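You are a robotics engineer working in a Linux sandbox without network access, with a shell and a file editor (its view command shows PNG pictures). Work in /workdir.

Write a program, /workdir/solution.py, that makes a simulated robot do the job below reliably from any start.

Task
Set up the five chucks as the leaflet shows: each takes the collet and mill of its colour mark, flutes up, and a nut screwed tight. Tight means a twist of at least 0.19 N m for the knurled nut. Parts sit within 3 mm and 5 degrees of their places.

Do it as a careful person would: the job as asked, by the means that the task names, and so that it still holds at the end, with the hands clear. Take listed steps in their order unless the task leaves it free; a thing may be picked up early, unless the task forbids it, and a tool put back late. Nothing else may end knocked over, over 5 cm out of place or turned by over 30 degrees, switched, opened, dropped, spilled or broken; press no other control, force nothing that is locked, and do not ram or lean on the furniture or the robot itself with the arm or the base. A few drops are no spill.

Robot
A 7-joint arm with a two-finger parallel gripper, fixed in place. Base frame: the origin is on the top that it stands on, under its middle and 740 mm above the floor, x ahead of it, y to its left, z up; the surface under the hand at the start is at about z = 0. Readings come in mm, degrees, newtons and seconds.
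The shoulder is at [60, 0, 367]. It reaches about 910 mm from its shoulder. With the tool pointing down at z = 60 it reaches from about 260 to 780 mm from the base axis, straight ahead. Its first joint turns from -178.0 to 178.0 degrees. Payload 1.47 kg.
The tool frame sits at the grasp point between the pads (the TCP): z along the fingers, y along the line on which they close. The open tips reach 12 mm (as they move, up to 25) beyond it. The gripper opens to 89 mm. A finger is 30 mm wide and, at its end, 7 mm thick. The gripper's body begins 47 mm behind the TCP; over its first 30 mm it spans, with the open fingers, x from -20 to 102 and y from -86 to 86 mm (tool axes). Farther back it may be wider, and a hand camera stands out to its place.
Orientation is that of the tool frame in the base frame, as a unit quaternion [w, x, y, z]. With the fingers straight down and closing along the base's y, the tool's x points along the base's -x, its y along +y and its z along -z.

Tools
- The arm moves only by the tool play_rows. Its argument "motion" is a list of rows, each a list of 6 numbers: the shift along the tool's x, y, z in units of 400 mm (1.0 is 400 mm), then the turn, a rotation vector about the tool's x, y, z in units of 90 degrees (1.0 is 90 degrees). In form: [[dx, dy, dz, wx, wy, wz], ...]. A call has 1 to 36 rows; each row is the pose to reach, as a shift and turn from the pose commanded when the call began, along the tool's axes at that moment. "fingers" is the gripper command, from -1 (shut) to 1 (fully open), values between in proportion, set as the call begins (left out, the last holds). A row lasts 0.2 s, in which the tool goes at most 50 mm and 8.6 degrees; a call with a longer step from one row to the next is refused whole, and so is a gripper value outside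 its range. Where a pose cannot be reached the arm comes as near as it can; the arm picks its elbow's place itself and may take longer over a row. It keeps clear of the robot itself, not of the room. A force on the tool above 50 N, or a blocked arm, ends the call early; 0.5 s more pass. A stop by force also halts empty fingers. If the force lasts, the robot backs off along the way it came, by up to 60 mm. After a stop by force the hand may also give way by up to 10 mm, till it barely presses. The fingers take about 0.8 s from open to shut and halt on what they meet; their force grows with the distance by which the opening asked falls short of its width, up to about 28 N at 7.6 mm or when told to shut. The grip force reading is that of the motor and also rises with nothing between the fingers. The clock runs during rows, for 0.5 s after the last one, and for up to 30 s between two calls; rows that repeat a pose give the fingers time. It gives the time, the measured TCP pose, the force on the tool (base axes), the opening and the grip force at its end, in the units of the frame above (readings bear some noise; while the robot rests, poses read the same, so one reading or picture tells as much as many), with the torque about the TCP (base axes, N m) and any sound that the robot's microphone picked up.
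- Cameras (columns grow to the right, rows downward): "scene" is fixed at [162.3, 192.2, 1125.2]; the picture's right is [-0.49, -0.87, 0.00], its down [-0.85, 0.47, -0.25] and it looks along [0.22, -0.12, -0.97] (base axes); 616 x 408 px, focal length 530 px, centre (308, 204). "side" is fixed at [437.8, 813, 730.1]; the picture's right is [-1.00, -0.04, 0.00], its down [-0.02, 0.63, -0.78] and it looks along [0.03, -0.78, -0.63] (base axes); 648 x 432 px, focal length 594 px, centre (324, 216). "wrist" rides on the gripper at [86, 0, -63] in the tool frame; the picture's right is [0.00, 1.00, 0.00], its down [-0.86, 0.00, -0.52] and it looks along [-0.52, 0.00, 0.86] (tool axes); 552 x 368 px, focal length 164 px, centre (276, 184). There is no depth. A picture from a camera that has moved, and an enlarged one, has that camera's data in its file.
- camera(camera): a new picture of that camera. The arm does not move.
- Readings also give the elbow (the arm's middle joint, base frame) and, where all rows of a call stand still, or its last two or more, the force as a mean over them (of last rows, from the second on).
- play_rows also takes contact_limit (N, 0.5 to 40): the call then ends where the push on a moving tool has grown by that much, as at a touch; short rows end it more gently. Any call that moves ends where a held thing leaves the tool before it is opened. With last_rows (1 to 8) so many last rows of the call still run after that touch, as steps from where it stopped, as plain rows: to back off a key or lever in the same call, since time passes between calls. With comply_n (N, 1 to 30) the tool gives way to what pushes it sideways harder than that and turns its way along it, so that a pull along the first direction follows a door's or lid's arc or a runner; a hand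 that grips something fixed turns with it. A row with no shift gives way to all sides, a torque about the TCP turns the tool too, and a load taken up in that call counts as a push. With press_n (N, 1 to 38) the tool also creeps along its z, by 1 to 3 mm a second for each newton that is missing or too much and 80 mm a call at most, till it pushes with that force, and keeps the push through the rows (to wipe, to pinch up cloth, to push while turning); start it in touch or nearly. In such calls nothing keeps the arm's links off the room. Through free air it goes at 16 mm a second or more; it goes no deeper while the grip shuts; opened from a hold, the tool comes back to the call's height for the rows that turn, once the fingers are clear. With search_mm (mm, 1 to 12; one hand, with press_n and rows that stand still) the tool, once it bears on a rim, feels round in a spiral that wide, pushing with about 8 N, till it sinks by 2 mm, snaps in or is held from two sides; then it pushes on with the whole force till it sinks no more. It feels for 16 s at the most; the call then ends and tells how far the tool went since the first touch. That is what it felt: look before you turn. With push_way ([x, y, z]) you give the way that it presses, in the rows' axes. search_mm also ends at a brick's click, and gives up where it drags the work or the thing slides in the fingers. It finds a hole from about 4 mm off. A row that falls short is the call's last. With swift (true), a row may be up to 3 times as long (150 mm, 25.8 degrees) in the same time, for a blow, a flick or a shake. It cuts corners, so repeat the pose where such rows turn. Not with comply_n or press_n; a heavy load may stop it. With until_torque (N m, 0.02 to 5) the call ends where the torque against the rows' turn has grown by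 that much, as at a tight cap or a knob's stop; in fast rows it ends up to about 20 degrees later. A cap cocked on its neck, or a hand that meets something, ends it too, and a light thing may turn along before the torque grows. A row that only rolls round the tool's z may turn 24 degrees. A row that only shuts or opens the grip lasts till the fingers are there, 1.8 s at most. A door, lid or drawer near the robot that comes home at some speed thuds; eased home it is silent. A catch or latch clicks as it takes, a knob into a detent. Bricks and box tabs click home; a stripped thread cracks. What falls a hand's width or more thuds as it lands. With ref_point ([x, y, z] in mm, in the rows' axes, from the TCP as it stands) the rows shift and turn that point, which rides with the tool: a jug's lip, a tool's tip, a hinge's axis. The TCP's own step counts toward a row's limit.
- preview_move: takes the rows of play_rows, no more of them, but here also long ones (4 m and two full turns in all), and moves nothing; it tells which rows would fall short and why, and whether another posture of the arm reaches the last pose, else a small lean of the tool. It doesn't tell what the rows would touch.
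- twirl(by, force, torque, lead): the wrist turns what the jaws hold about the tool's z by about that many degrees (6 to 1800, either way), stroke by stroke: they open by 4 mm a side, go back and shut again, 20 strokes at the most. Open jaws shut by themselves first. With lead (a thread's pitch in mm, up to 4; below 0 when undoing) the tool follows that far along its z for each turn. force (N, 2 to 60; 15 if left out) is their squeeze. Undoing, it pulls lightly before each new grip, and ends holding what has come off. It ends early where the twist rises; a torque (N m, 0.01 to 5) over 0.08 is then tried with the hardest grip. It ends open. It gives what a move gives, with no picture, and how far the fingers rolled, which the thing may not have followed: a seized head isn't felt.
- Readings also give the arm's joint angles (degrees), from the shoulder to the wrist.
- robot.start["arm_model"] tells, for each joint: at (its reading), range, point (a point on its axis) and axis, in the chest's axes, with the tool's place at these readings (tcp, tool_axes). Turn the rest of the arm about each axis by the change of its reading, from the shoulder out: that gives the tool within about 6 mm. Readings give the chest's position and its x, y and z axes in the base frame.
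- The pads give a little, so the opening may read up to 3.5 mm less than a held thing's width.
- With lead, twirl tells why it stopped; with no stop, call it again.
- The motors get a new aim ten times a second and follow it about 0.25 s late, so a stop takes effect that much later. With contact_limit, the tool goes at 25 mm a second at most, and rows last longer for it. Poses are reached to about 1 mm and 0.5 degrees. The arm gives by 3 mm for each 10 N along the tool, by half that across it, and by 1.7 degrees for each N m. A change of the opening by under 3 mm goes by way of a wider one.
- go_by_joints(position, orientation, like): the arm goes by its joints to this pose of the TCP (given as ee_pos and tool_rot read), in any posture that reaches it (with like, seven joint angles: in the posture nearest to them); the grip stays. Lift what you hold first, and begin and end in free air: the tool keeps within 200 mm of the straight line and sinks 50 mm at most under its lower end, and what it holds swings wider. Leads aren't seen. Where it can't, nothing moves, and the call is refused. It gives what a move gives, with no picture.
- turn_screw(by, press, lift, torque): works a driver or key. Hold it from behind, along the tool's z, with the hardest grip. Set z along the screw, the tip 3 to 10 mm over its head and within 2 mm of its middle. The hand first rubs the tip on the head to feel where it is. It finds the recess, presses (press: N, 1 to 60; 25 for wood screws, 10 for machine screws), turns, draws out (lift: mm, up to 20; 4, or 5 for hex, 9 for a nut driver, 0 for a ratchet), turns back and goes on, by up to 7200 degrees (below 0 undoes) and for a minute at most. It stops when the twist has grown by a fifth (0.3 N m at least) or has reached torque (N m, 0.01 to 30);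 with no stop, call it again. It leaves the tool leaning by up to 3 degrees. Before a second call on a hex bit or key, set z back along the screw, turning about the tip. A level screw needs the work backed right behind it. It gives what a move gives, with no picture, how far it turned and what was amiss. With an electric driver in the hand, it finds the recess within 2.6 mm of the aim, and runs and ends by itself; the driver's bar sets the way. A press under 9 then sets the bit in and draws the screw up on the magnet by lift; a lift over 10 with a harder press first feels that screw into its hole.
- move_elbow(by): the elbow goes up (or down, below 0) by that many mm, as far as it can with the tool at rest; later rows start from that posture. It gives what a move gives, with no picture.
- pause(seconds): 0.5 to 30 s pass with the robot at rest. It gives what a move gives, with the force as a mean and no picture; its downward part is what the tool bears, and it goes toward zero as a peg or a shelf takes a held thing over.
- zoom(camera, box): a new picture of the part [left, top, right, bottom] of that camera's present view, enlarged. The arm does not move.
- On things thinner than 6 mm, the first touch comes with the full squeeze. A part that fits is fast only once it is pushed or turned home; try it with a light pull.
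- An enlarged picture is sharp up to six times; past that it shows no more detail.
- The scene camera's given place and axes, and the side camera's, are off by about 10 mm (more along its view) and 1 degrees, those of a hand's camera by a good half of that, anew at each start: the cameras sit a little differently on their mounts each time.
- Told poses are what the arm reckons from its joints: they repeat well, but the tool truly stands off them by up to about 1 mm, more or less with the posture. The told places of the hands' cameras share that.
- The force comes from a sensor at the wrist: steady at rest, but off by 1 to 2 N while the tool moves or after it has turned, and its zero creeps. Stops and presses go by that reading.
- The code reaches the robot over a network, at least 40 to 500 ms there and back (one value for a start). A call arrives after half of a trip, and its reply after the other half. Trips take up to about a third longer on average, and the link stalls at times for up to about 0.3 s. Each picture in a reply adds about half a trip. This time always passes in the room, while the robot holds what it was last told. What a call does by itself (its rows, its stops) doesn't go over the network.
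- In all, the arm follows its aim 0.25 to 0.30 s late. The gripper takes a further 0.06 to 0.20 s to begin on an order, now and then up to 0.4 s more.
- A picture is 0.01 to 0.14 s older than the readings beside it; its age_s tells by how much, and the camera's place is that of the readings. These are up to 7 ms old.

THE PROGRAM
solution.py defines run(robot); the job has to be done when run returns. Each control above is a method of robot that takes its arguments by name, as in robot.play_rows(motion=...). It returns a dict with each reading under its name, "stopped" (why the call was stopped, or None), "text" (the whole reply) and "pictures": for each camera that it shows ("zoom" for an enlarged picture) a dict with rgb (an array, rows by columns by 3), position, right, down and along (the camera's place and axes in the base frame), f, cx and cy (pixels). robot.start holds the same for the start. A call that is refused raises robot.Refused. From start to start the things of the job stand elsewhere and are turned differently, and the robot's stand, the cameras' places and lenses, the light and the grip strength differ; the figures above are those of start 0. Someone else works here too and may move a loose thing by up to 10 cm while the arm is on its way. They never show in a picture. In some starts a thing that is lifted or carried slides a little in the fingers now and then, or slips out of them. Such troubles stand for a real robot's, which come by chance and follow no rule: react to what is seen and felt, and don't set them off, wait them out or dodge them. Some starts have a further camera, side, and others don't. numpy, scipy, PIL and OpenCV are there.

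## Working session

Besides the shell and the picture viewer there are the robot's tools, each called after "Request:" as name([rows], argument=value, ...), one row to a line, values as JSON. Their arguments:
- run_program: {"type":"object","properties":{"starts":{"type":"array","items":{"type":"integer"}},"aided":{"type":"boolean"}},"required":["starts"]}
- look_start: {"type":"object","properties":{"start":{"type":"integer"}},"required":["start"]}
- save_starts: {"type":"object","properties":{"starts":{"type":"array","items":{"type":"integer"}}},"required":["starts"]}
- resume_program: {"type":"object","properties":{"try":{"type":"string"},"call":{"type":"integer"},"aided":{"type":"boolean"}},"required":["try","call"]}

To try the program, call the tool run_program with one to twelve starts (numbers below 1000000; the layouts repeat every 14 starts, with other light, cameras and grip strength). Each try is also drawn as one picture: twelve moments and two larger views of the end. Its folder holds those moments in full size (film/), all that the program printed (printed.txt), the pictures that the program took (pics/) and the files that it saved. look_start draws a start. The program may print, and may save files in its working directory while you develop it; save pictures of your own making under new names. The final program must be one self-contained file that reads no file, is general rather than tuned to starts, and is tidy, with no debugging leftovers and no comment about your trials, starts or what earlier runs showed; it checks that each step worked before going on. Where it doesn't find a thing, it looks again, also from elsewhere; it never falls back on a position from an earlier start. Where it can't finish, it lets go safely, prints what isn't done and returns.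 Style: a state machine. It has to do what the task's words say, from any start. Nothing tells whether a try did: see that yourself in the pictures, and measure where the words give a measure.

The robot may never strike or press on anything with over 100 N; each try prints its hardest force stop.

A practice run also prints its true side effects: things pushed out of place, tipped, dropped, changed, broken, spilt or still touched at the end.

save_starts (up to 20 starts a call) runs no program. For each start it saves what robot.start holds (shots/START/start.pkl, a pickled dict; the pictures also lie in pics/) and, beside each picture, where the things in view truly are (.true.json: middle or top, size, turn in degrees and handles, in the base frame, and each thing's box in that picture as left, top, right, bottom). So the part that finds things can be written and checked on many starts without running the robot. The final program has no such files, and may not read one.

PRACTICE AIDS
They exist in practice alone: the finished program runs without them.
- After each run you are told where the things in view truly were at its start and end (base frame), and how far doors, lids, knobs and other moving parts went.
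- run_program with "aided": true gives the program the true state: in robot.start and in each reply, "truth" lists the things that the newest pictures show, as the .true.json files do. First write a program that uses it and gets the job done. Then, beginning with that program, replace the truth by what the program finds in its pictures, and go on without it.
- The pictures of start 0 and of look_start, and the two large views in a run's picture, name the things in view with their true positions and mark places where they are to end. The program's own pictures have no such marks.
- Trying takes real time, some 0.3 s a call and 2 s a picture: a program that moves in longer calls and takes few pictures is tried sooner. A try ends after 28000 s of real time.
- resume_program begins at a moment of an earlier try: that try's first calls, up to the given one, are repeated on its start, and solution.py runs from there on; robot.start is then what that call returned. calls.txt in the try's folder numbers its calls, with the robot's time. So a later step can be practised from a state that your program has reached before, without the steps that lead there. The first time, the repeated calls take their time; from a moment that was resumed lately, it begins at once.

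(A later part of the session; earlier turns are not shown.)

```bash
cd /workdir/dev && cat src/50_vision.py src/60_bench.py
```

```text
# ------------------------------------------------------------------ vision

WRIST_CAMERA = Frame(np.array([86., 0., -63.4]), rot(1, -31.15) @ rot(2, 90))
MAT_COLOUR = np.array([88, 110, 90], np.float32)
ANY = (-2, -1, 998, 999)
# In a picture balanced on the mat: the hue, how far from it a shade is full and where it
# has faded, then saturation and value, each as: begins, full, still full, faded.
SHADES = {
    "red": (0, 9, 16, (.3, .5, 2, 3), (20, 40, 998, 999)),
    "yellow": (52, 8, 16, (.3, .5, 2, 3), (25, 150, 998, 999)),
    "green": (119, 15, 25, (.29, .44, 2, 3), (14, 28, 998, 999)),
    "blue": (228, 14, 24, (.3, .5, 2, 3), (20, 40, 998, 999)),
    "white": (0, 180, 181, (-2, -1, .13, .17), (115, 140, 998, 999)),
    "pale": (0, 180, 181, (-2, -1, .1, .15), (55, 150, 998, 999)),
    "cream": (38, 15, 25, (-2, -1, .27, .35), (55, 150, 998, 999)),
    "wood": (25, 9, 12, (.2, .3, 2, 3), (20, 30, 998, 999)),
    "mat": (126, 25, 38, (.1, .15, .33, .41), (24, 36, 998, 999)),
    "black": (0, 180, 181, ANY, (-2, -1, 22, 36)),
    "grey": (0, 180, 181, (-2, -1, .1, .16), (-2, -1, 110, 140)),
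    "slate": (245, 60, 80, (-2, -1, .3, .4), (-2, -1, 70, 100)),
}
DARK = "black grey slate"


def mat_pixels(rgb):
    r, g, b = np.moveaxis(rgb + 1, -1, 0)
    green = 2 * g / (r + b)
    return (g > 40) & (green > 1.12) & (green < 1.45) & (g > 1.04 * np.maximum(r, b))


class Mount:
    """How the wrist camera truly sits, as a correction to its told pose."""

    def __init__(self):
        self.error = np.zeros(6)
        self.offsets = []

    def compare(self, told, tool):
        self.offsets.append(told.p - tool.point(WRIST_CAMERA.p))

    def nominal(self, told):
        return told.moved(-np.mean(self.offsets, 0))

    def correction(self, error=None):
        error = self.error if error is None else error
        return Frame(error[:3], turn(error[3:]))

    def true(self, told, error=None):
        return self.nominal(told) @ self.correction(error)


class View:
    """A picture, balanced on the mat's colour, with the camera that took it."""

    def __init__(self, picture, mount=None, opening=None, gain=1.):
        u, _, vt = np.linalg.svd(np.c_[picture["right"], picture["down"], picture["along"]])
        self.told = Frame(np.array(picture["position"], float), u @ vt)
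        self.focal, self.centre = picture["f"], np.array([picture["cx"], picture["cy"]]) - .5
        self.mount, self.opening, self.masks = mount, opening, {}
        rgb = cv2.GaussianBlur(np.asarray(picture["rgb"], np.float32), (0, 0), .7)
        mat = rgb[mat_pixels(rgb)]
        self.gain = MAT_COLOUR / np.median(mat, 0) if mat.size > .12 * rgb.size else gain
        self.rgb = rgb * self.gain

    @property
    def camera(self):
        return self.mount.true(self.told) if self.mount else self.told

    @property
    def tool(self):
        return self.mount.nominal(self.told) @ WRIST_CAMERA.inverse()

    def project(self, points, camera=None):
        v = (camera or self.camera).local(points)
        return self.centre + self.focal * v[..., :2] / np.maximum(v[..., 2:], 1e-3)

    def on_level(self, pixels, z):
        """Where the rays through these pixels meet the height z."""
        camera, slope = self.camera, (pixels - self.centre) / self.focal
        rays = slope @ camera.R[:, :2].T + camera.z
        return camera.p + rays * (z - camera.p[2]) / np.minimum(rays[..., 2:], -1e-3)

    @cached_property
    def hsv(self):
        return np.moveaxis(cv2.cvtColor(self.rgb, cv2.COLOR_RGB2HSV), -1, 0)

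    def mask(self, shades):
        """How fully each pixel has one of the shades, which are named in one string."""
        if shades not in self.masks:
            hue, saturation, value = self.hsv
            mask = np.zeros(hue.shape, np.float32)
            for middle, full, faded, saturations, values in (SHADES[name] for name in shades.split()):
                share = (np.interp(np.abs(wrap(hue - middle)), (full, faded), (1, 0))
                         * np.interp(saturation, saturations, (0, 1, 1, 0)) * np.interp(value, values, (0, 1, 1, 0)))
                np.maximum(mask, share, out=mask)
            self.masks[shades] = mask
        return self.masks[shades]

    @cached_property
    def past_hand(self):
        """1 where the hand does not fill the picture."""
        free = np.ones(self.rgb.shape[:2], np.uint8)
        if self.opening is not None:
            half, tip = self.opening / 2, tip_reach(self.opening)
            pieces = [grid((-24, 24), (-56, 56), (-44, -75))]
            for side in (np.ones(2), -np.ones(2)):
                root = grid((-17, 17), side * (half, half + 17), (tip - 11, tip - 40))
                pieces += [grid((-16, 16), side * (half - .5, half + 8.5), (tip + 1.5, tip - 40)), root,
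                           np.r_[root[1::2], grid((-20, 20), side * (10, 66 + half / 2), (-48, -75))]]
            for piece in pieces:
                corners = np.clip(self.project(self.tool.points(piece)), -2e4, 2e4)
                cv2.fillConvexPoly(free, cv2.convexHull(corners.astype(np.int32)), 0)
        return free.astype(np.float32)

    def sees(self, points, screens=()):
        """1 for points within the picture that neither the hand nor a screen hides."""
        seen = sample(self.past_hand, self.project(points))
        for screen in screens:
            seen = seen * ~hides(screen, self.camera.p, points)
        return seen

    def shows(self, shades, points):
        return sample(self.mask(shades), self.project(points))


class Eyes:
    """Takes pictures with the wrist camera."""

    def __init__(self, arm):
        self.arm, self.mount, self.gain = arm, Mount(), 1.
        self.lens = self.view(arm.robot.start["pictures"]["wrist"])
        self.size = np.array(self.lens.rgb.shape[1::-1])

    def view(self, picture):
        view = View(picture, self.mount, self.arm.opening, self.gain)
        self.mount.compare(view.told, self.arm.tool)
        return view

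    def whole(self):
        view = self.view(self.arm.robot.camera(camera="wrist")["pictures"]["wrist"])
        self.gain = view.gain
        return view

    def zoom(self, middle, share):
        """The part of the picture round middle that is this share of it wide and high."""
        middle = np.clip(middle, share / 2, 1 - share / 2)
        box = np.r_[(middle - share / 2) * self.size, (middle + share / 2) * self.size]
        return self.view(self.arm.robot.zoom(camera="wrist", box=[round(v) for v in box.tolist()])["pictures"]["zoom"])

    def on(self, points):
        """As large a picture as takes in these points."""
        camera = self.arm.tool @ WRIST_CAMERA @ self.mount.correction()
        places = np.clip(self.lens.project(points, camera) / self.size, 0, 1)
        return self.zoom((places.min(0) + places.max(0)) / 2, max(np.ptp(places, axis=0).max(), 1 / 6))


def sample(image, pixels):
    """The image's values at the pixels, which may lie between its own; 0 outside it."""
    flat = np.clip(pixels.reshape(-1, 2), -9, 9999).astype(np.float32)
    sheet = np.pad(flat, ((0, -len(flat) % 1024), (0, 0))).reshape(-1, 1024, 2)
    values = cv2.remap(image, sheet, None, cv2.INTER_LINEAR).reshape((-1,) + image.shape[2:])
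    return values[:len(flat)].reshape(pixels.shape[:-1] + image.shape[2:])


def hides(solid, eye, points):
    """Whether the box round a solid lies between the eye and the points."""
    start = solid.frame.local(eye)
    ray = solid.frame.local(points) - start + 1e-9
    enter, leave = 0., 1.
    for k in range(3):
        a, b = (solid.low[k] - start[k]) / ray[..., k], (solid.high[k] - start[k]) / ray[..., k]
        enter, leave = np.maximum(enter, np.minimum(a, b)), np.minimum(leave, np.maximum(a, b))
    return enter < leave


def votes(views, shades, points, screens=()):
    """For each shade and point, the share of the views of the point that show the shade."""
    shown, seen = 0., .2
    for view in views:
        pixels, in_sight = view.project(points), view.sees(points, screens)
        shown = shown + in_sight * np.array([sample(view.mask(shade), pixels) for shade in shades])
        seen = seen + in_sight
    return shown / seen


def flat_frames(poses):
    return Frame(np.c_[poses[:, :2], np.zeros(len(poses))], rot(2, poses[:, 2]))


def match(views, pattern, frames, screens=()):
    """How well a pattern, a list of shades, points and weight, fits at each frame."""
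    return sum(weight * votes(views, [shades], frames.points(points), screens)[0].mean(-1)
               for shades, points, weight in pattern)


def search(score, poses, steps, keep=30, rounds=7):
    """Narrows poses (x, y, yaw) down to the best frame; gives it with its score."""
    moves = grid(*[(-1, 0, 1)] * 3) * steps
    for k in range(rounds):
        scores = np.concatenate([score(flat_frames(poses[i:i + 2000])) for i in range(0, len(poses), 2000)])
        best = poses[np.argsort(-scores)[:keep]]
        poses = np.unique((best[:, None] + moves * .55 ** (k + 1)).reshape(-1, 3).round(3), axis=0)
    return Frame.flat(*best[0]), scores.max()


def blobs(view, shades, z, least, most):
    """The middles, at height z, of the patches of these shades whose area is in range."""
    mask = (view.mask(shades) * view.past_hand).astype(np.uint8)
    _, _, stats, middles = cv2.connectedComponentsWithStats(mask)
    places = view.on_level(middles[1:], z)
    areas = stats[1:, cv2.CC_STAT_AREA] * (view.camera.local(places)[:, 2] / view.focal) ** 2
    return places[(areas > least) & (areas < most)]


class Edge(NamedTuple):
    """Points along a thing's edge, points just inside them, and the inside's shade.

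    The shade may also be "lighter", "darker" or "any".
    """
    points: np.ndarray
    along: np.ndarray
    inside: np.ndarray
    shade: str


def trace(view, frame, edge, reach, screens):
    """Finds an edge in a view within reach mm: gives pixels, normals and which hold."""
    points = frame.points(edge.points)
    pixels = view.project(points)
    normals = unit(view.project(frame.points(edge.points + .2 * edge.along)) - pixels)[:, ::-1] * [1, -1]
    inward = view.project(frame.points(edge.inside)) - pixels
    normals *= np.where((normals * inward).sum(1) > 0, -1, 1)[:, None]
    scale = view.focal / max(view.camera.local(points.mean(0))[2], 40)
    span = np.ceil(max(reach * scale, 2)) + 3
    offsets = np.arange(-span, span + .1, .5)
    probes = pixels[:, None] + offsets[:, None] * normals[:, None]
    rgb = sample(view.rgb, probes)
    if edge.shade in ("lighter", "darker", "any"):
        level = np.log(rgb.max(-1) + 12) * (-1 if edge.shade == "darker" else 1)
    else:
        level = sample(view.mask(edge.shade), probes)
    step = level[:, :-10] - level[:, 10:]
    step = np.clip(np.abs(step) if edge.shade == "any" else step, 0, 1)
    slope = length(rgb[:, 7:-3] - rgb[:, 3:-7])
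    free = sample(view.past_hand, probes) > .99
    strength = slope * step * (free[:, :-10] & free[:, 10:])
    rows = np.arange(len(pixels))
    best = np.clip((strength * (1 - .4 * np.abs(offsets[5:-5]) / span)).argmax(1), 1, strength.shape[1] - 2)
    before, peak, after = (slope[rows, best + k] for k in (-1, 0, 1))
    shift = offsets[best + 5] + .5 * np.clip(.5 * (after - before) / np.maximum(2 * peak - before - after, 1e-3), -1, 1)
    seen = view.sees(points, screens) > .99
    return pixels + shift[:, None] * normals, normals, seen, seen & (strength[rows, best] > .6), scale


def align(start, spread, sightings, reaches, screens=()):
    """Adjusts parameters, from start and within about spread, until edges fit.

    sightings(parameters) lists view, camera, frame and a maker of edges. Gives the
    parameters and the share of the edge points in sight that fit.
    """
    values = np.array(start, float)
    for reach in reaches:
        traced = [[(edge.points, *trace(view, frame, edge, reach, screens)) for edge in edges()]
                  for view, _, frame, edges in sightings(values)]

        def misses(trial):
            return np.concatenate([((view.project(frame.points(points), camera) - pixels) * normals).sum(1)[found]
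                                   for (view, camera, frame, _), lines in zip(sightings(trial), traced)
                                   for points, pixels, normals, _, found, _ in lines])

        lines = sum(traced, [])
        scale = np.mean([line[-1] for line in lines])
        soft = max(.7, reach * scale / 4)

        def residuals(trial):
            miss = misses(trial) / soft
            return np.r_[np.sign(miss) * np.sqrt(np.log1p(miss ** 2)), (trial - start) / spread]

        values = least_squares(residuals, values, x_scale=spread, max_nfev=12, method="trf").x
    in_sight = sum(line[3].sum() for line in lines)
    least = .25 * max(sum(len(line[0]) for line in lines) for lines in traced)
    return values, (np.abs(misses(values)) < max(1., .35 * scale)).sum() / max(in_sight, least)


# ---------------------------------------------------------------- fixtures

COLOURS = ("red", "yellow", "green", "blue", "white")
CHUCK_X, LABEL_Z = 82. * np.arange(-2, 3), 34.2
PANEL = Frame(np.array([0., -97., 3.]), rot(0, -28))


def rim(half_x, half_y, z):
    """Points round a rectangle."""
    xs, ys = (np.linspace(-h, h, int(h / 25) + 3)[1:-1] for h in (half_x, half_y))
    return np.r_[grid(xs, (-half_y, half_y), [z]), grid((-half_x, half_x), ys, [z])]


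def slab_pattern(shade, half_x, half_y, z):
    return [(shade, np.r_[rim(half_x - 4, half_y - 4, z), rim(half_x - 25, half_y - 25, z)], 1),
            (shade, rim(half_x + 5, half_y + 5, z), -.5)]


BLOCK_PATTERN = [(DARK, grid(CHUCK_X[1:] - 41, (-50, 45), [LABEL_Z]), .5),
                 ("mat", grid(CHUCK_X, (-30, 40), [LABEL_Z]), -.5)]
RACK_PATTERN = slab_pattern("wood", 143, 75, 20)
TRAY_PATTERN = slab_pattern("white", 115, 75, 8)
LEAFLET_PATTERN = [
    ("white", PANEL.points(grid((-206, -150, -50, 50, 150, 206), [0], (6, 30, 130, 240, 292))), 1),
    ("white", PANEL.points(grid((-215, 215), [0], (10, 70, 140, 210, 280))), -.4),
    ("white", PANEL.points(grid((-190, -70, 70, 190), [0], (-9, 303))), -.4),
    ("mat", rim(205, 90, 3), -.6)]


def leaflet_solids(frame):
    return [Solid(frame @ PANEL, (-211, -1, 0), (211, 6, 298)), Solid(frame, (-211, -97, 0), (211, 97, 6)),
            Solid(frame, (-135, -40, 0), (135, 90, 120)), Solid(frame, (-135, 0, 0), (135, 60, 220))]


def block_solids(frame):
    solids = [Solid(frame, (-210, -60, 0), (210, 60, 34))]
    for x in CHUCK_X:
        chuck = frame @ Frame.flat(x, 0)
        solids += [Solid.cylinder(chuck, 32, 34, 60), Solid.cylinder(chuck, 22, 60, 92)]
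    return solids


def panel_edges():
    sides = grid((-210, 210), [0], np.linspace(20, 280, 10))
    ends = grid(np.linspace(-190, 190, 10), [0], (0, 297))
    along = np.repeat([UP, [1, 0, 0]], 20, 0)
    return [Edge(np.r_[sides, ends], along, np.tile(UP * 150, (40, 1)), "lighter")]


def label_edges():
    back = grid(np.linspace(-22, 22, 6), [-37.5], [LABEL_Z])
    sides = grid((-27, 27), np.linspace(-42, -54, 3), [LABEL_Z])
    points, along = np.r_[back, sides], np.repeat(np.eye(3)[:2], 6, 0)
    shifts = np.repeat(grid(CHUCK_X, [0], [0]), len(points), 0)
    return [Edge(np.tile(points, (5, 1)) + shifts, np.tile(along, (5, 1)), shifts + [0, -50, LABEL_Z], "lighter")]


def mat_outline(views):
    """The convex outline of as much of the mat as the views show."""
    xs, ys = np.arange(-800, 1400, 10), np.arange(-1300, 1300, 10)
    points = grid(xs, ys, [0]).reshape(len(ys), len(xs), 3)
    mat = np.zeros(points.shape[:2], np.uint8)
    for view in views:
        seen = sample(mat_pixels(view.rgb).astype(np.float32), view.project(points)) > .5
        mat |= cv2.morphologyEx(seen.astype(np.uint8), cv2.MORPH_OPEN, np.ones((7, 7), np.uint8))
    if not mat.any():
        raise Trouble("the bench is not in sight")
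    return cv2.convexHull(points[mat > 0][:, :2].astype(np.float32))


def find_top(views):
    middle, size, yaw = cv2.minAreaRect(mat_outline(views))
    return Solid(Frame.flat(*middle, yaw), (-size[0] / 2, -size[1] / 2, -100), (size[0] / 2, size[1] / 2, 0))


def spots(top, pitch, z=0.):
    """A sheet of points that covers the bench."""
    xs, ys = (np.arange(top.low[k], top.high[k], pitch) for k in (0, 1))
    return top.frame.points(grid(xs, ys, [z])).reshape(len(ys), len(xs), 3)


def find_fixture(views, top, pattern, screens, turns=180):
    """The frame at which a pattern fits on the bench, or None."""
    poses = np.array([(x, y, yaw) for x, y, _ in spots(top, 45).reshape(-1, 3) for yaw in range(0, turns, 15)])
    frame, score = search(lambda frames: match(views, pattern, frames, screens), poses, (45, 45, 15))
    note("fixture", round(score, 2))
    return frame if score > .25 else None


def find_block(views, screens):
    """The block's frame, and the colours of its labels from chuck to chuck."""
    def labels(frames):
        points = frames.points(grid((-23, 0, 23), (-43, -56), [LABEL_Z])[[0, 2, 3, 5]])
        places = np.stack([points + (frames.R @ [x, 0, 0])[..., None, :] for x in CHUCK_X])
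        return votes(views, COLOURS, places, screens).mean(-1)

    def score(frames):
        return labels(frames).max(0).mean(0) + match(views, BLOCK_PATTERN, frames, screens)

    seeds = np.concatenate([blobs(view, colour, LABEL_Z, 350, 3500) for view in views for colour in COLOURS[:4]])
    seeds = seeds[np.unique((seeds / 30).round(), axis=0, return_index=True)[1]]
    if len(seeds):
        poses = np.array([[*(seed - rot(2, yaw) @ [x, -50, 0])[:2], yaw]
                          for seed in seeds for x in CHUCK_X for yaw in range(0, 360, 10)])
        frame, _ = search(score, poses, (12, 12, 8), rounds=5)
        shares = labels(frame).T
        chucks, colours = linear_sum_assignment(shares, maximize=True)
        note("labels", shares[chucks, colours].round(2).tolist())
        if shares[chucks, colours].mean() > .35:
            return frame, [COLOURS[k] for k in colours]
    raise Trouble("the block is not in sight")


def fit_block(views, block, screens, reaches, calibrate=False):
    """The block's frame, fitted to its labels' edges; corrects the mount too if asked."""
    mount = views[0].mount
    start = np.r_[0., 0., 0., mount.error] if calibrate else np.zeros(3)

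    def sightings(values):
        frame = block @ Frame.flat(*values[:3])
        return [(view, mount.true(view.told, values[3:] if calibrate else None), frame, label_edges)
                for view in views]

    spread = np.array([10, 10, 3, 6, 6, 6, .7, .7, .7])[:len(start)]
    values, share = align(start, spread, sightings, reaches, screens + block_solids(block)[1:])
    note("block fit", values.round(2).tolist(), round(share, 2))
    if share < .1:
        raise Trouble("the block's labels are not where they were")
    if calibrate:
        mount.error = values[3:]
    return block @ Frame.flat(*values[:3])


def fit_leaflet(views, leaflet):
    def sightings(values):
        return [(view, view.camera, leaflet @ Frame.flat(*values) @ PANEL, panel_edges) for view in views]

    values, share = align(np.zeros(3), np.array([8, 8, 2]), sightings, (10, 6))
    note("leaflet fit", values.round(1).tolist(), round(share, 2))
    return leaflet @ Frame.flat(*values)


def find_cloth(views, top, screens):
    """Cylinders that stand in for the heap of cloth."""
    pitch = 5
    sheet = spots(top, pitch, 20)
    depth = pitch * cv2.distanceTransform((votes(views, ["yellow"], sheet, screens)[0] > .5).astype(np.uint8),
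                                          cv2.DIST_L2, 5)
    solids = []
    while depth.max() > 24 and len(solids) < 6:
        radius, middle = depth.max(), sheet.reshape(-1, 3)[depth.argmax()]
        solids.append(Solid.cylinder(Frame.flat(*middle[:2]), radius - 8, 0, 10 + .6 * radius))
        depth[length(sheet - middle) < radius] = 0
    return solids


class Bench:
    """Where the bench and the big things on it stand."""

    def __init__(self, wide_views, views):
        self.top = find_top(wide_views)
        leaflet = find_fixture(wide_views, self.top, LEAFLET_PATTERN, [], 360)
        self.leaflet = leaflet_solids(fit_leaflet(views, leaflet)) if leaflet else []
        self.screens = self.leaflet[:1] + STAND[:4]
        block, self.colours = find_block(views, self.screens)
        self.block = fit_block(views, block, self.screens, (7, 4, 2))
        rack, tray = (find_fixture(views, self.top, pattern, self.screens) for pattern in (RACK_PATTERN, TRAY_PATTERN))
        self.rack = [Solid(rack, (-143, -75, 0), (143, 75, 17))] if rack else []
        self.tray = [Solid(tray, (-115, -75, 0), (115, 75, 8)), Solid(tray, (-100, -58, 0), (100, 58, 12))] if tray else []
        self.cloth = find_cloth(views, self.top, self.screens)

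    def add_rack_step(self, mills):
        """The rack is higher along the side on which the mills stand."""
        sides = [self.rack[0].frame.local(mill.frame.p)[1] for mill in mills if distance_to(self.rack, mill.frame.p) < 0]
        if sides:
            low, high = sorted((0, 75 * np.sign(np.median(sides))))
            self.rack.append(Solid(self.rack[0].frame, (-143, low, 0), (143, high, 27)))

    def holes(self):
        """The floors of the rack's holes."""
        return [hole for rack in self.rack[:1] for hole in rack.frame.points(grid(56 * np.arange(-2, 3), (-40, 40), [5]))]

    def chuck(self, colour, z=0.):
        return Frame(self.block.point([CHUCK_X[self.colours.index(colour)], 0, z]))

    def solids(self):
        return [self.top] + block_solids(self.block) + self.leaflet + self.rack + self.tray + self.cloth

    def walls(self):
        """Nothing is known of the room beyond the bench and the robot's own sweep."""
        walls, base = [], self.top.frame.local(SHOULDER)
        for k in (0, 1):
            low, high = np.full(3, -5e3), np.full(3, 5e3)
            axis = np.arange(3) == k
            walls += [Solid(self.top.frame, np.where(axis, max(self.top.high[k] + 60, base[k] + 370), low), high),
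                      Solid(self.top.frame, low, np.where(axis, min(self.top.low[k] - 60, base[k] - 370), high))]
        return walls

    def level(self, point):
        """The height of the surface that a loose part at this point would rest on."""
        flats = self.rack + self.tray[:1] + self.leaflet[1:2] + block_solids(self.block)[:1]
        return max([solid.high[2] for solid in flats if solid.distance(np.r_[point[:2], 1]) < 0], default=0.)
```

```bash
cd /workdir/dev && cat src/70_parts.py src/80_plan.py
```

```text
# ------------------------------------------------------------------- parts

def facing(frames, eye):
    """The frames of round parts, turned about their axes so that x faces the eye."""
    x, y, _ = np.moveaxis(((eye - frames.p)[..., None, :] @ frames.R)[..., 0, :], -1, 0)
    return Frame(frames.p, frames.R @ rot(2, bearing(y, x)))


def arc(radius, z, half_angle, count):
    return rot(2, np.linspace(-half_angle, half_angle, count)) @ [radius, 0, z]


def round_edge(points, inside, shade):
    return Edge(points, unit(np.cross(UP, points)), np.broadcast_to(inside, points.shape), shade)


def outline(view, frame, rings, shade):
    """The outline, in a view, of a stack of rings given as radius and height."""
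    points = np.concatenate([circle(radius, z, 72) for radius, z in rings])
    pixels = np.clip(view.project(frame.points(points)), -1e4, 1e4).astype(np.float32)
    return round_edge(points[cv2.convexHull(pixels, returnPoints=False)[:, 0]], points.mean(0), shade)


def flanks(view, frame, radius, heights, shade):
    """The two sides of a cylinder whose frame faces the view."""
    reach = np.degrees(np.arccos(min(1, radius / max(frame.local(view.camera.p)[0], 1))))
    points = np.concatenate([arc(radius, z, reach, 2) for z in heights])
    return Edge(points, np.broadcast_to(UP, points.shape), points * UP, shade)


def drum(radius, bottom, top, scale):
    """The outline of a short cylinder seen from above its +x side, scaled about its middle."""
    ring = circle(radius, 0, 16)
    ring[:, 2] = -np.sign(ring[:, 0].round()) * (top - bottom) / 2
    return scale * ring + UP * (top + bottom) / 2


class Part:
    """A round part. Its frame is at its foot, with z up its axis."""
    kind = ""
    radius = height = taper = 0.
    mark = 0.   # how far above its foot lies the middle of what the camera goes by
    tips = 0.   # how far above its foot the fingertips hold it
    lift = 0.   # the rise that frees it from a hole or a peg
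    seat = 0.   # the height of its foot when it is set into a chuck
    entry = 0.  # the height at which its foot first comes near what is on the chuck

    def __init__(self, colour):
        self.colour = colour
        self.shade = DARK if self.kind == "nut" else "pale cream" if colour == "white" else colour
        self.frame = None
        self.askew = False
        self.done = False
        self.failures = 0

    def __str__(self):
        return f"{self.kind} of the {self.colour} chuck"

    def surroundings(self, frame, margin):
        """Points that enclose the part at this frame, with a margin."""
        rims = frame.points(np.r_[circle(self.radius, 0, 8), circle(self.radius, self.height, 8)])
        return (rims[:, None] + circle(margin, 0, 8)).reshape(-1, 3)

    def solid(self):
        return Solid.cylinder(self.frame, self.radius, 0, self.height)

    def spheres(self, frame):
        """Spheres that stand in for the part at this frame."""
        return np.c_[frame.points(self.shape[:, :3]), self.shape[:, 3]]

    def upright(self):
        return self.frame.z[2] > .8

    def grip(self, lean=0., higher=0.):
        """The tool's frame in the part's; a positive lean raises the camera's side."""
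        axes = rot(1, -lean) @ rot(0, 180)
        on_tips = [-np.clip(lean / 4, -7, 7), 0, tip_reach(2 * self.radius)]
        return Frame(UP * (self.tips + higher - lean ** 2 / 800) - axes @ on_tips, axes)

    def rests(self):
        """The ways it can rest on a surface, each with its mark over the origin."""
        lying = rot(1, 90 - self.taper)
        frames = [Frame(np.zeros(3))]
        frames += [Frame.flat(0, 0, yaw) @ Frame(UP * self.radius - lying[:, 2] * self.mark, lying)
                   for yaw in range(0, 360, 15)]
        return frames

    def score(self, views, frames, screens=(), pattern=None):
        """How much the views look as if the part were at each of the frames.

        A pattern is the points that have the part's shade, and those round them that do not.
        """
        total, seen = 0., .25 if len(views) > 1 else .002
        for view in views:
            turned, mark = facing(frames, view.camera.p), frames.point(UP * self.mark)
            toward = view.camera.p - mark
            size = self.mark_size(angle_between(toward, frames.z)) * view.focal / length(toward)
            weight = view.sees(mark, screens) * np.minimum(size / 12, 1) ** 2
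            within, around = (view.shows(self.shade, turned.points(points)).mean(-1) for points in pattern or self.pattern)
            total = total + weight * (within - around) / (.7 * within + .3)
            seen = seen + weight
        return total / seen

    def mark_size(self, slant):
        """How large what the camera goes by looks from this far off the axis."""
        return 2 * self.radius

    def spot(self, views, frames, reach, pitch, screens=()):
        """The best fit among the frames, shifted level by up to reach; with its score."""
        steps = np.arange(-reach, reach + .1, pitch)
        shifts = grid(steps, steps, [0])
        tried = Frame(np.concatenate([frame.p + shifts for frame in frames]),
                      np.repeat([frame.R for frame in frames], len(shifts), 0))
        scores = self.score(views, tried, screens)
        return tried.pick(scores.argmax()), scores.max()

    def locate(self, views, frame, reach):
        """Where the part rests, within reach of frame."""
        frame, score = self.spot(views, [frame], reach, 1)
        frame, share = self.fit(views, frame, (3, .01, .01), (4, 2, 1))
        note("locate", str(self), frame, score, share)
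        if score < .2:
            raise Trouble(f"the {self} is not where it was")
        return frame

    def locate_held(self, views, frame):
        """Where the part is in the fingers."""
        fitted, share = self.fit(views, frame, (1, 1, .5), (4, 2, 1))
        note("held", str(self), frame, fitted, share)
        return fitted

    def fit(self, views, frame, spread, reaches, screens=(), **options):
        """The frame fitted to the part's edges, and the share of them that fit.

        spread is how far it may be off across its axis, along it, and in tilt.
        """
        middle = frame @ Frame(UP * self.mark)

        def placed(values):
            return middle @ Frame(values[:3], turn([*values[3:], 0])) @ Frame(-UP * self.mark)

        def sightings(values):
            frames = [facing(placed(values), view.camera.p) for view in views]
            return [(view, view.camera, f, partial(self.edges, view, f, **options)) for view, f in zip(views, frames)]

        values, share = align(np.zeros(5), np.repeat(spread, (2, 1, 2)), sightings, reaches, screens)
        return placed(values), share


class Collet(Part):
    kind = "collet"
    radius, height, taper = 16., 40., 8.5
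    mark, tips, lift, seat, entry = 34., 27., 20., 62., 92.
    shape = beads(UP * 10, UP * 29, 12, 15)
    pattern = drum(16, 30, 37, .8), drum(16, 30, 37, 1.25)

    def edges(self, view, frame):
        return [outline(view, frame, ((16, 30), (16, 35), (12.5, 40)), self.shade)]


class Mill(Part):
    kind = "mill"
    mark, tips, lift, seat, entry = 46.5, 54., 32., 62., 102.
    SIZES = {"red": (12, 83), "yellow": (8, 72), "green": (16, 92), "blue": (10, 76), "white": (14, 86)}

    def __init__(self, colour):
        super().__init__(colour)
        diameter, self.height = self.SIZES[colour]
        self.radius = diameter / 2
        self.shape = np.c_[grid([0], [0], np.linspace(4, self.height - 4, 9)), np.full(9, self.radius)]

    @cached_property
    def pattern(self):
        r = self.radius
        beyond = np.r_[grid([r], [0], (28, 35, 58, 65)), grid([0], (-r - 4, r + 4), (44, 49))]
        return np.r_[arc(r, 44, 45, 3), arc(r, 49, 45, 3)], beyond

    def mark_size(self, slant):
        return np.minimum(2 * self.radius, 11 * np.sin(np.radians(slant)))

    def edges(self, view, frame):
        r = self.radius + .3
        return [round_edge(np.r_[arc(r, 41, 50, 9), arc(r, 52, 50, 9)], [r, 0, self.mark], self.shade),
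                flanks(view, frame, r, np.linspace(43, 50, 7), self.shade)]


class Nut(Part):
    kind = "nut"
    radius, height = 27., 22.
    mark, tips, lift, seat, entry = 11., 11., 12., 85., 154.
    shape = np.c_[circle(16, 11, 10), np.full(10, 11)]
    pattern = drum(27, 0, 20, .87), drum(27, 0, 20, 1.17)

    def rests(self):
        return [Frame(np.zeros(3))]

    def edges(self, view, frame):
        return [outline(view, frame, ((27, 0), (27, 19), (24, 22)), "darker"),
                round_edge(circle(13.2, 22, 32), UP * 22, "any")]


def peaks(image, sheet, size, count):
    """The points of a sheet at which an image has its strongest patches of about this size."""
    response = cv2.GaussianBlur(image, (0, 0), size) - cv2.GaussianBlur(image, (0, 0), 2 * size)
    top = (response >= cv2.dilate(response, np.ones((9, 9)))) & (response > .02)
    return sheet[top][np.argsort(-response[top])[:count]]


class Finder:
    """Looks for loose parts in the views of a survey."""

    def __init__(self, views, bench):
        self.views, self.bench = views, bench
        self.screens = bench.screens + [Solid(bench.block, (-205, -55, 0), (205, 55, 33)),
                                        Solid(bench.block, (-185, -20, 0), (185, 20, 90))]
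        self.seeds = {}

    def places(self, part):
        """Where the views agree that there is something of the part's shade."""
        if part.shade not in self.seeds:
            self.seeds[part.shade] = []
            for z in (12, 35, 51):
                sheet = spots(self.bench.top, 3, z)
                image = votes(self.views, [part.shade], sheet, self.screens)[0]
                self.seeds[part.shade] += list(peaks(image, sheet, 6 if part.kind == "nut" else 2.5, 20))
        return self.seeds[part.shade] + [hole + UP * part.mark for hole in self.bench.holes()]

    def candidates(self, part):
        """Scores and frames at which the part may be, the best first."""
        found, fixtures = [], block_solids(self.bench.block) + self.bench.leaflet[:1] + STAND
        for seed in self.places(part):
            frames = [rest.moved([*seed[:2], self.bench.level(seed)]) for rest in part.rests()]
            if part.kind != "nut" and any(length(hole - seed * [1, 1, 0]) < 10 for hole in self.bench.holes()):
                frames[0] = Frame.flat(*seed[:2], z=5)
            frames = [frame for frame in frames if abs(frame.point(UP * part.mark)[2] - seed[2]) < 13]
            if frames:
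                frame, _ = part.spot(self.views, frames, 6, 3, self.screens)
                frame, score = part.spot(self.views, [frame], 4, 1, self.screens)
                if gap(frame, part.shape, fixtures) > -4:
                    found.append((score, frame))
        return sorted(found, key=lambda entry: -entry[0])


# ---------------------------------------------------------------- planning

LEANS = (0, -10, 10, -20, 20, -30, 30, -38, 38, -45, 45, -52, 52)
FINGER_ROOM = 12.
MOST_ROLL = 148.
# Ways out from a grasp, each as a shift and a step back along the fingers.
BACKWARD = [(0, 0, 0, 60)]
UPWARD = [(0, 0, 45, 30), (0, 0, 80, 0)]
SIDEWAYS = [(*way, 0) for way in circle(60, 25, 8)]


class Plan(NamedTuple):
    """A row of tool poses, and the posture in which to begin it."""
    cost: float
    path: list = None
    posture: np.ndarray = None
    stroke: float = 0.


NO_PLAN = Plan(np.inf)
cost_of = attrgetter("cost")


def posture_cost(q):
    swivel = np.sin(np.radians(q[..., 1])) * np.sin(np.radians(q[..., 2]))
    stretch = np.maximum(52 - q[..., 3], 0)
    cramp = np.maximum(25 - joint_margin(q), 0)
    return ((swivel / .4) ** 2 + (q[..., 2] / 80) ** 2 + (q[..., 4] / 60) ** 2 + (q[..., 6] / 110) ** 4
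            + (stretch / 6) ** 2 + (cramp / 10) ** 2)


def usable(q):
    return (joint_margin(q) > 8) & (q[..., 3] > 38) & (np.abs(q[..., 2]) < 115)


def crowding(gaps, least, ample):
    """A cost that grows as a gap shrinks from ample, and is endless under least."""
    return np.where(gaps < least, np.inf, 4 * (np.maximum(ample - gaps, 0) / (ample - least)) ** 2)


def hand_cost(tools, spheres, solids):
    """For each option, how closely the hand passes the solids in any of its poses."""
    doubt = np.clip(-spheres[:, 2] - 72, 0, 6)
    centres = np.stack([tool.points(spheres[:, :3]) for tool in tools])
    middle = centres.mean((0, 1, 2))
    extent = length(centres - middle).max() + 60
    cost = np.zeros(centres.shape[1])
    for solid in solids:
        if solid.distance(middle) < extent:
            gaps = solid.distance(centres).min(0) - spheres[:, 3]
            cost += np.where(gaps.min(1) < 1, np.inf, 2 * crowding((gaps - doubt).min(1), -5, 14))
    return cost


def choose(tools, costs, solids, stroke=0.):
    """The best of several rows of tool poses, with a posture that can follow it.

    tools lists, for each step, the poses of all options. With a stroke, the last
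    joint must be free to turn on by that much at the last step.
    """
    options = np.flatnonzero(np.isfinite(costs))
    rolls = np.arange(-MOST_ROLL, MOST_ROLL - stroke, 1.5)
    last = tools[-1].pick(options)
    qs = postures(Frame(last.p[:, None], last.R[:, None]), rolls).reshape(-1, 7)
    options = np.repeat(options, 4 * len(rolls))
    kept = np.flatnonzero(usable(qs))
    kept = kept[link_frames(qs[kept])[3].p[:, 2] > 290]
    kept = kept[::len(kept) // 3000 * 2 + 1]
    options, chain = options[kept], [qs[kept]]
    for tool in tools[-2::-1]:
        chain.insert(0, nearest_posture(tool.pick(options), chain[0]))
    chain = np.stack(chain, 1)
    smooth = (length(np.diff(link_frames(chain)[3].p, axis=1)) < 170).all(1)
    cost = costs[options] + posture_cost(chain + np.eye(7)[6] * stroke / 2).max(1)
    order = np.flatnonzero(usable(chain).all(1) & smooth)
    order = order[np.argsort(cost[order])]
    turning = np.outer(np.arange(30, stroke + 1, 30), np.eye(7)[6])
    best = NO_PLAN
    for i in range(0, len(order), 150):
        batch = order[i:i + 150]
        if cost[batch[0]] >= best.cost:
            break
        frames = link_frames(np.concatenate([chain[batch], chain[batch, -1:] + turning], 1))
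        total = cost[batch] + crowding(self_gap(frames).min(1), 2, 25) + crowding(arm_gap(frames, solids).min(1), 10, 40)
        k = batch[total.argmin()]
        if total.min() < best.cost:
            best = Plan(total.min(), [tool.pick(options[k]) for tool in tools], chain[k, 0], stroke)
    return best


def round_about(frame, grip, pitch):
    """The tool's poses for a grip on a part at frame, all round the part's axis."""
    angles = np.arange(0, 360, pitch)
    return frame @ Frame(np.zeros((len(angles), 3)), rot(2, angles)) @ grip


def step_back(tools, grip):
    """A camera that looks down a part's axis is drawn back, to see the part's side too."""
    return tools.moved(-unit(tools.z * [1, 1, 0]) * (70 if grip.R[2, 0] > .25 else 0))


def lowest_tip(part, grip):
    """How far above a held part's foot the fingers end."""
    return grip.points(grid((-15, 15), [0], [tip_reach(2 * part.radius)]))[:, 2].min()


def plan_pick(part, grip, solids):
    """The path runs: look, hover, lifted, grasp."""
    width = 2 * part.radius
    empty = np.r_[hand_spheres(width + FINGER_ROOM), finger_spheres(width)]
    laden = hand_spheres(width, part.spheres(grip.inverse()) - [0, 0, 0, 3])
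    grasps = round_about(facing(part.frame, part.frame.p + [1, 0, 1e3]), grip, 3.75)
    free = np.flatnonzero((np.abs(grasps.R[:, 2, 1]) < .05) & np.isfinite(hand_cost([grasps], empty, solids)))
    over = max(part.lift, part.height + 3 - lowest_tip(part, grip))
    best = NO_PLAN
    for extra, rise, exits in ((0, part.lift, BACKWARD), (1, part.lift, UPWARD), (3, over, SIDEWAYS)):
        if len(free) and extra + 4 < best.cost:
            grasp, exits = grasps.pick(np.repeat(free, len(exits))), np.tile(exits, (len(free), 1))
            lifted = grasp.moved(UP * rise)
            passed = [lifted.moved(share * (exits[:, :3] - grasp.z * exits[:, 3:])) for share in (0, .3, .6, 1)]
            look = step_back(passed[-1], grip)
            costs = extra + hand_cost([look, grasp] + passed, empty, solids) + hand_cost(passed, laden, solids) / 4
            best = min(best, choose([look, passed[-1], lifted, grasp], costs, solids), key=cost_of)
    return best


def plan_place(part, grip, target, rise, solids, strokes=(0,)):
    """The path runs: look, hover, release."""
    release = round_about(target, grip, 7.5)
    hover = release.moved(UP * rise)
    look = step_back(hover, grip)
    width = 2 * part.radius
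    spheres = np.r_[hand_spheres(width + FINGER_ROOM - 2), finger_spheres(width)]
    best = NO_PLAN
    for extra, stroke in enumerate(strokes):
        if extra < best.cost:
            poses = [look] + [release.moved(UP * rise * share) for share in (0, .3, .6, 1)]
            poses += [release @ Frame(UP * 4.5, rot(2, roll)) for roll in np.arange(0, stroke + 1, 7.5) if stroke]
            plan = choose([look, hover, release], extra + hand_cost(poses, spheres, solids), solids, stroke)
            best = min(best, plan, key=cost_of)
    return best


def release_height(part, grip):
    """The height of a part's foot at which the fingers let go of it over a chuck."""
    return max(part.seat + 1, part.entry + 2.5 - lowest_tip(part, grip)) if part.kind == "collet" else part.seat


def plan_insert(part, grip, chuck, solids):
    foot = release_height(part, grip)
    strokes = (240, 180, 120, 90, 60) if part.kind == "nut" else (0,)
    return plan_place(part, grip, chuck.moved(UP * foot), part.entry + 22 - foot, solids, strokes)


def plan_park(part, grip, near, top, solids):
    """A plan to set a part down on a free spot of the mat that is easy to reach."""
    places = spots(top, 20, 15).reshape(-1, 3)
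    inside = -Solid(top.frame, (*top.low[:2], -1e3), (*top.high[:2], 1e3)).distance(places)
    others = [solid for solid in solids if solid is not top]
    room = np.minimum(np.minimum(distance_to(others, places), distance_to(others, places + UP * 90) - 20), inside)
    cost = length(places - near) + 8 * np.maximum(90 - room, 0) + 5 * np.maximum(np.abs(reach_of(places) - 450) - 140, 0)
    for _ in range(8):
        place = places[np.where(room > 50, cost, np.inf).argmin()]
        plan = plan_place(part, grip, Frame.flat(*place[:2]), 50, solids)
        if plan.path:
            break
        cost[length(places - place) < 90] = np.inf
    return plan


def plan_transfer(part, chuck, top, solids):
    """The best grip on a part, with plans to pick it and to put it on its chuck.

    A nut has to be held squarely, so one that cannot be picked up so is only moved
    to a better spot; the last value tells whether that is the case.
    """
    best, least = None, np.inf
    for higher, lean in product((0, 3.5), LEANS):
        grip = part.grip(lean, higher)
        parking = part.kind == "nut" and (lean != 0 or part.askew)
        cost = (lean / 18) ** 2 + 2 * bool(lean) + 2 * higher + 5 * parking
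        pick = plan_pick(part, grip, solids) if cost < least else NO_PLAN
        if cost + pick.cost < least:
            place = plan_park(part, grip, part.frame.p, top, solids) if parking else plan_insert(part, grip, chuck, solids)
            if place.path:
                best, least = (grip, pick, place, parking), cost + pick.cost
    if best is None:
        raise Trouble(f"the hand cannot get at the {part}")
    return best


def plan_look(target, distance, slants, headings, rolls, solids):
    """A plan to aim the camera at target.

    Its line of sight is off the vertical by one of the slants, toward one of the
    headings; the camera's side of the hand is turned to one of the rolls.
    """
    slant, heading, roll = grid(slants, headings, rolls).T
    axes = rot(2, heading) @ rot(1, -slant) @ rot(2, roll - heading) @ rot(1, -20) @ rot(0, 180)
    tools = Frame(target - axes @ (WRIST_CAMERA.p + distance * rot(1, -20)[:, 2]), axes)
    costs = crowding(gap(tools, hand_spheres(WIDE), solids), 25, 60)
    costs += ((slant - slants[0]) / 10) ** 2 + ((heading - headings[0]) / 25) ** 2 + ((roll - rolls[0]) / 20) ** 2
    return choose([tools], costs, solids)
```

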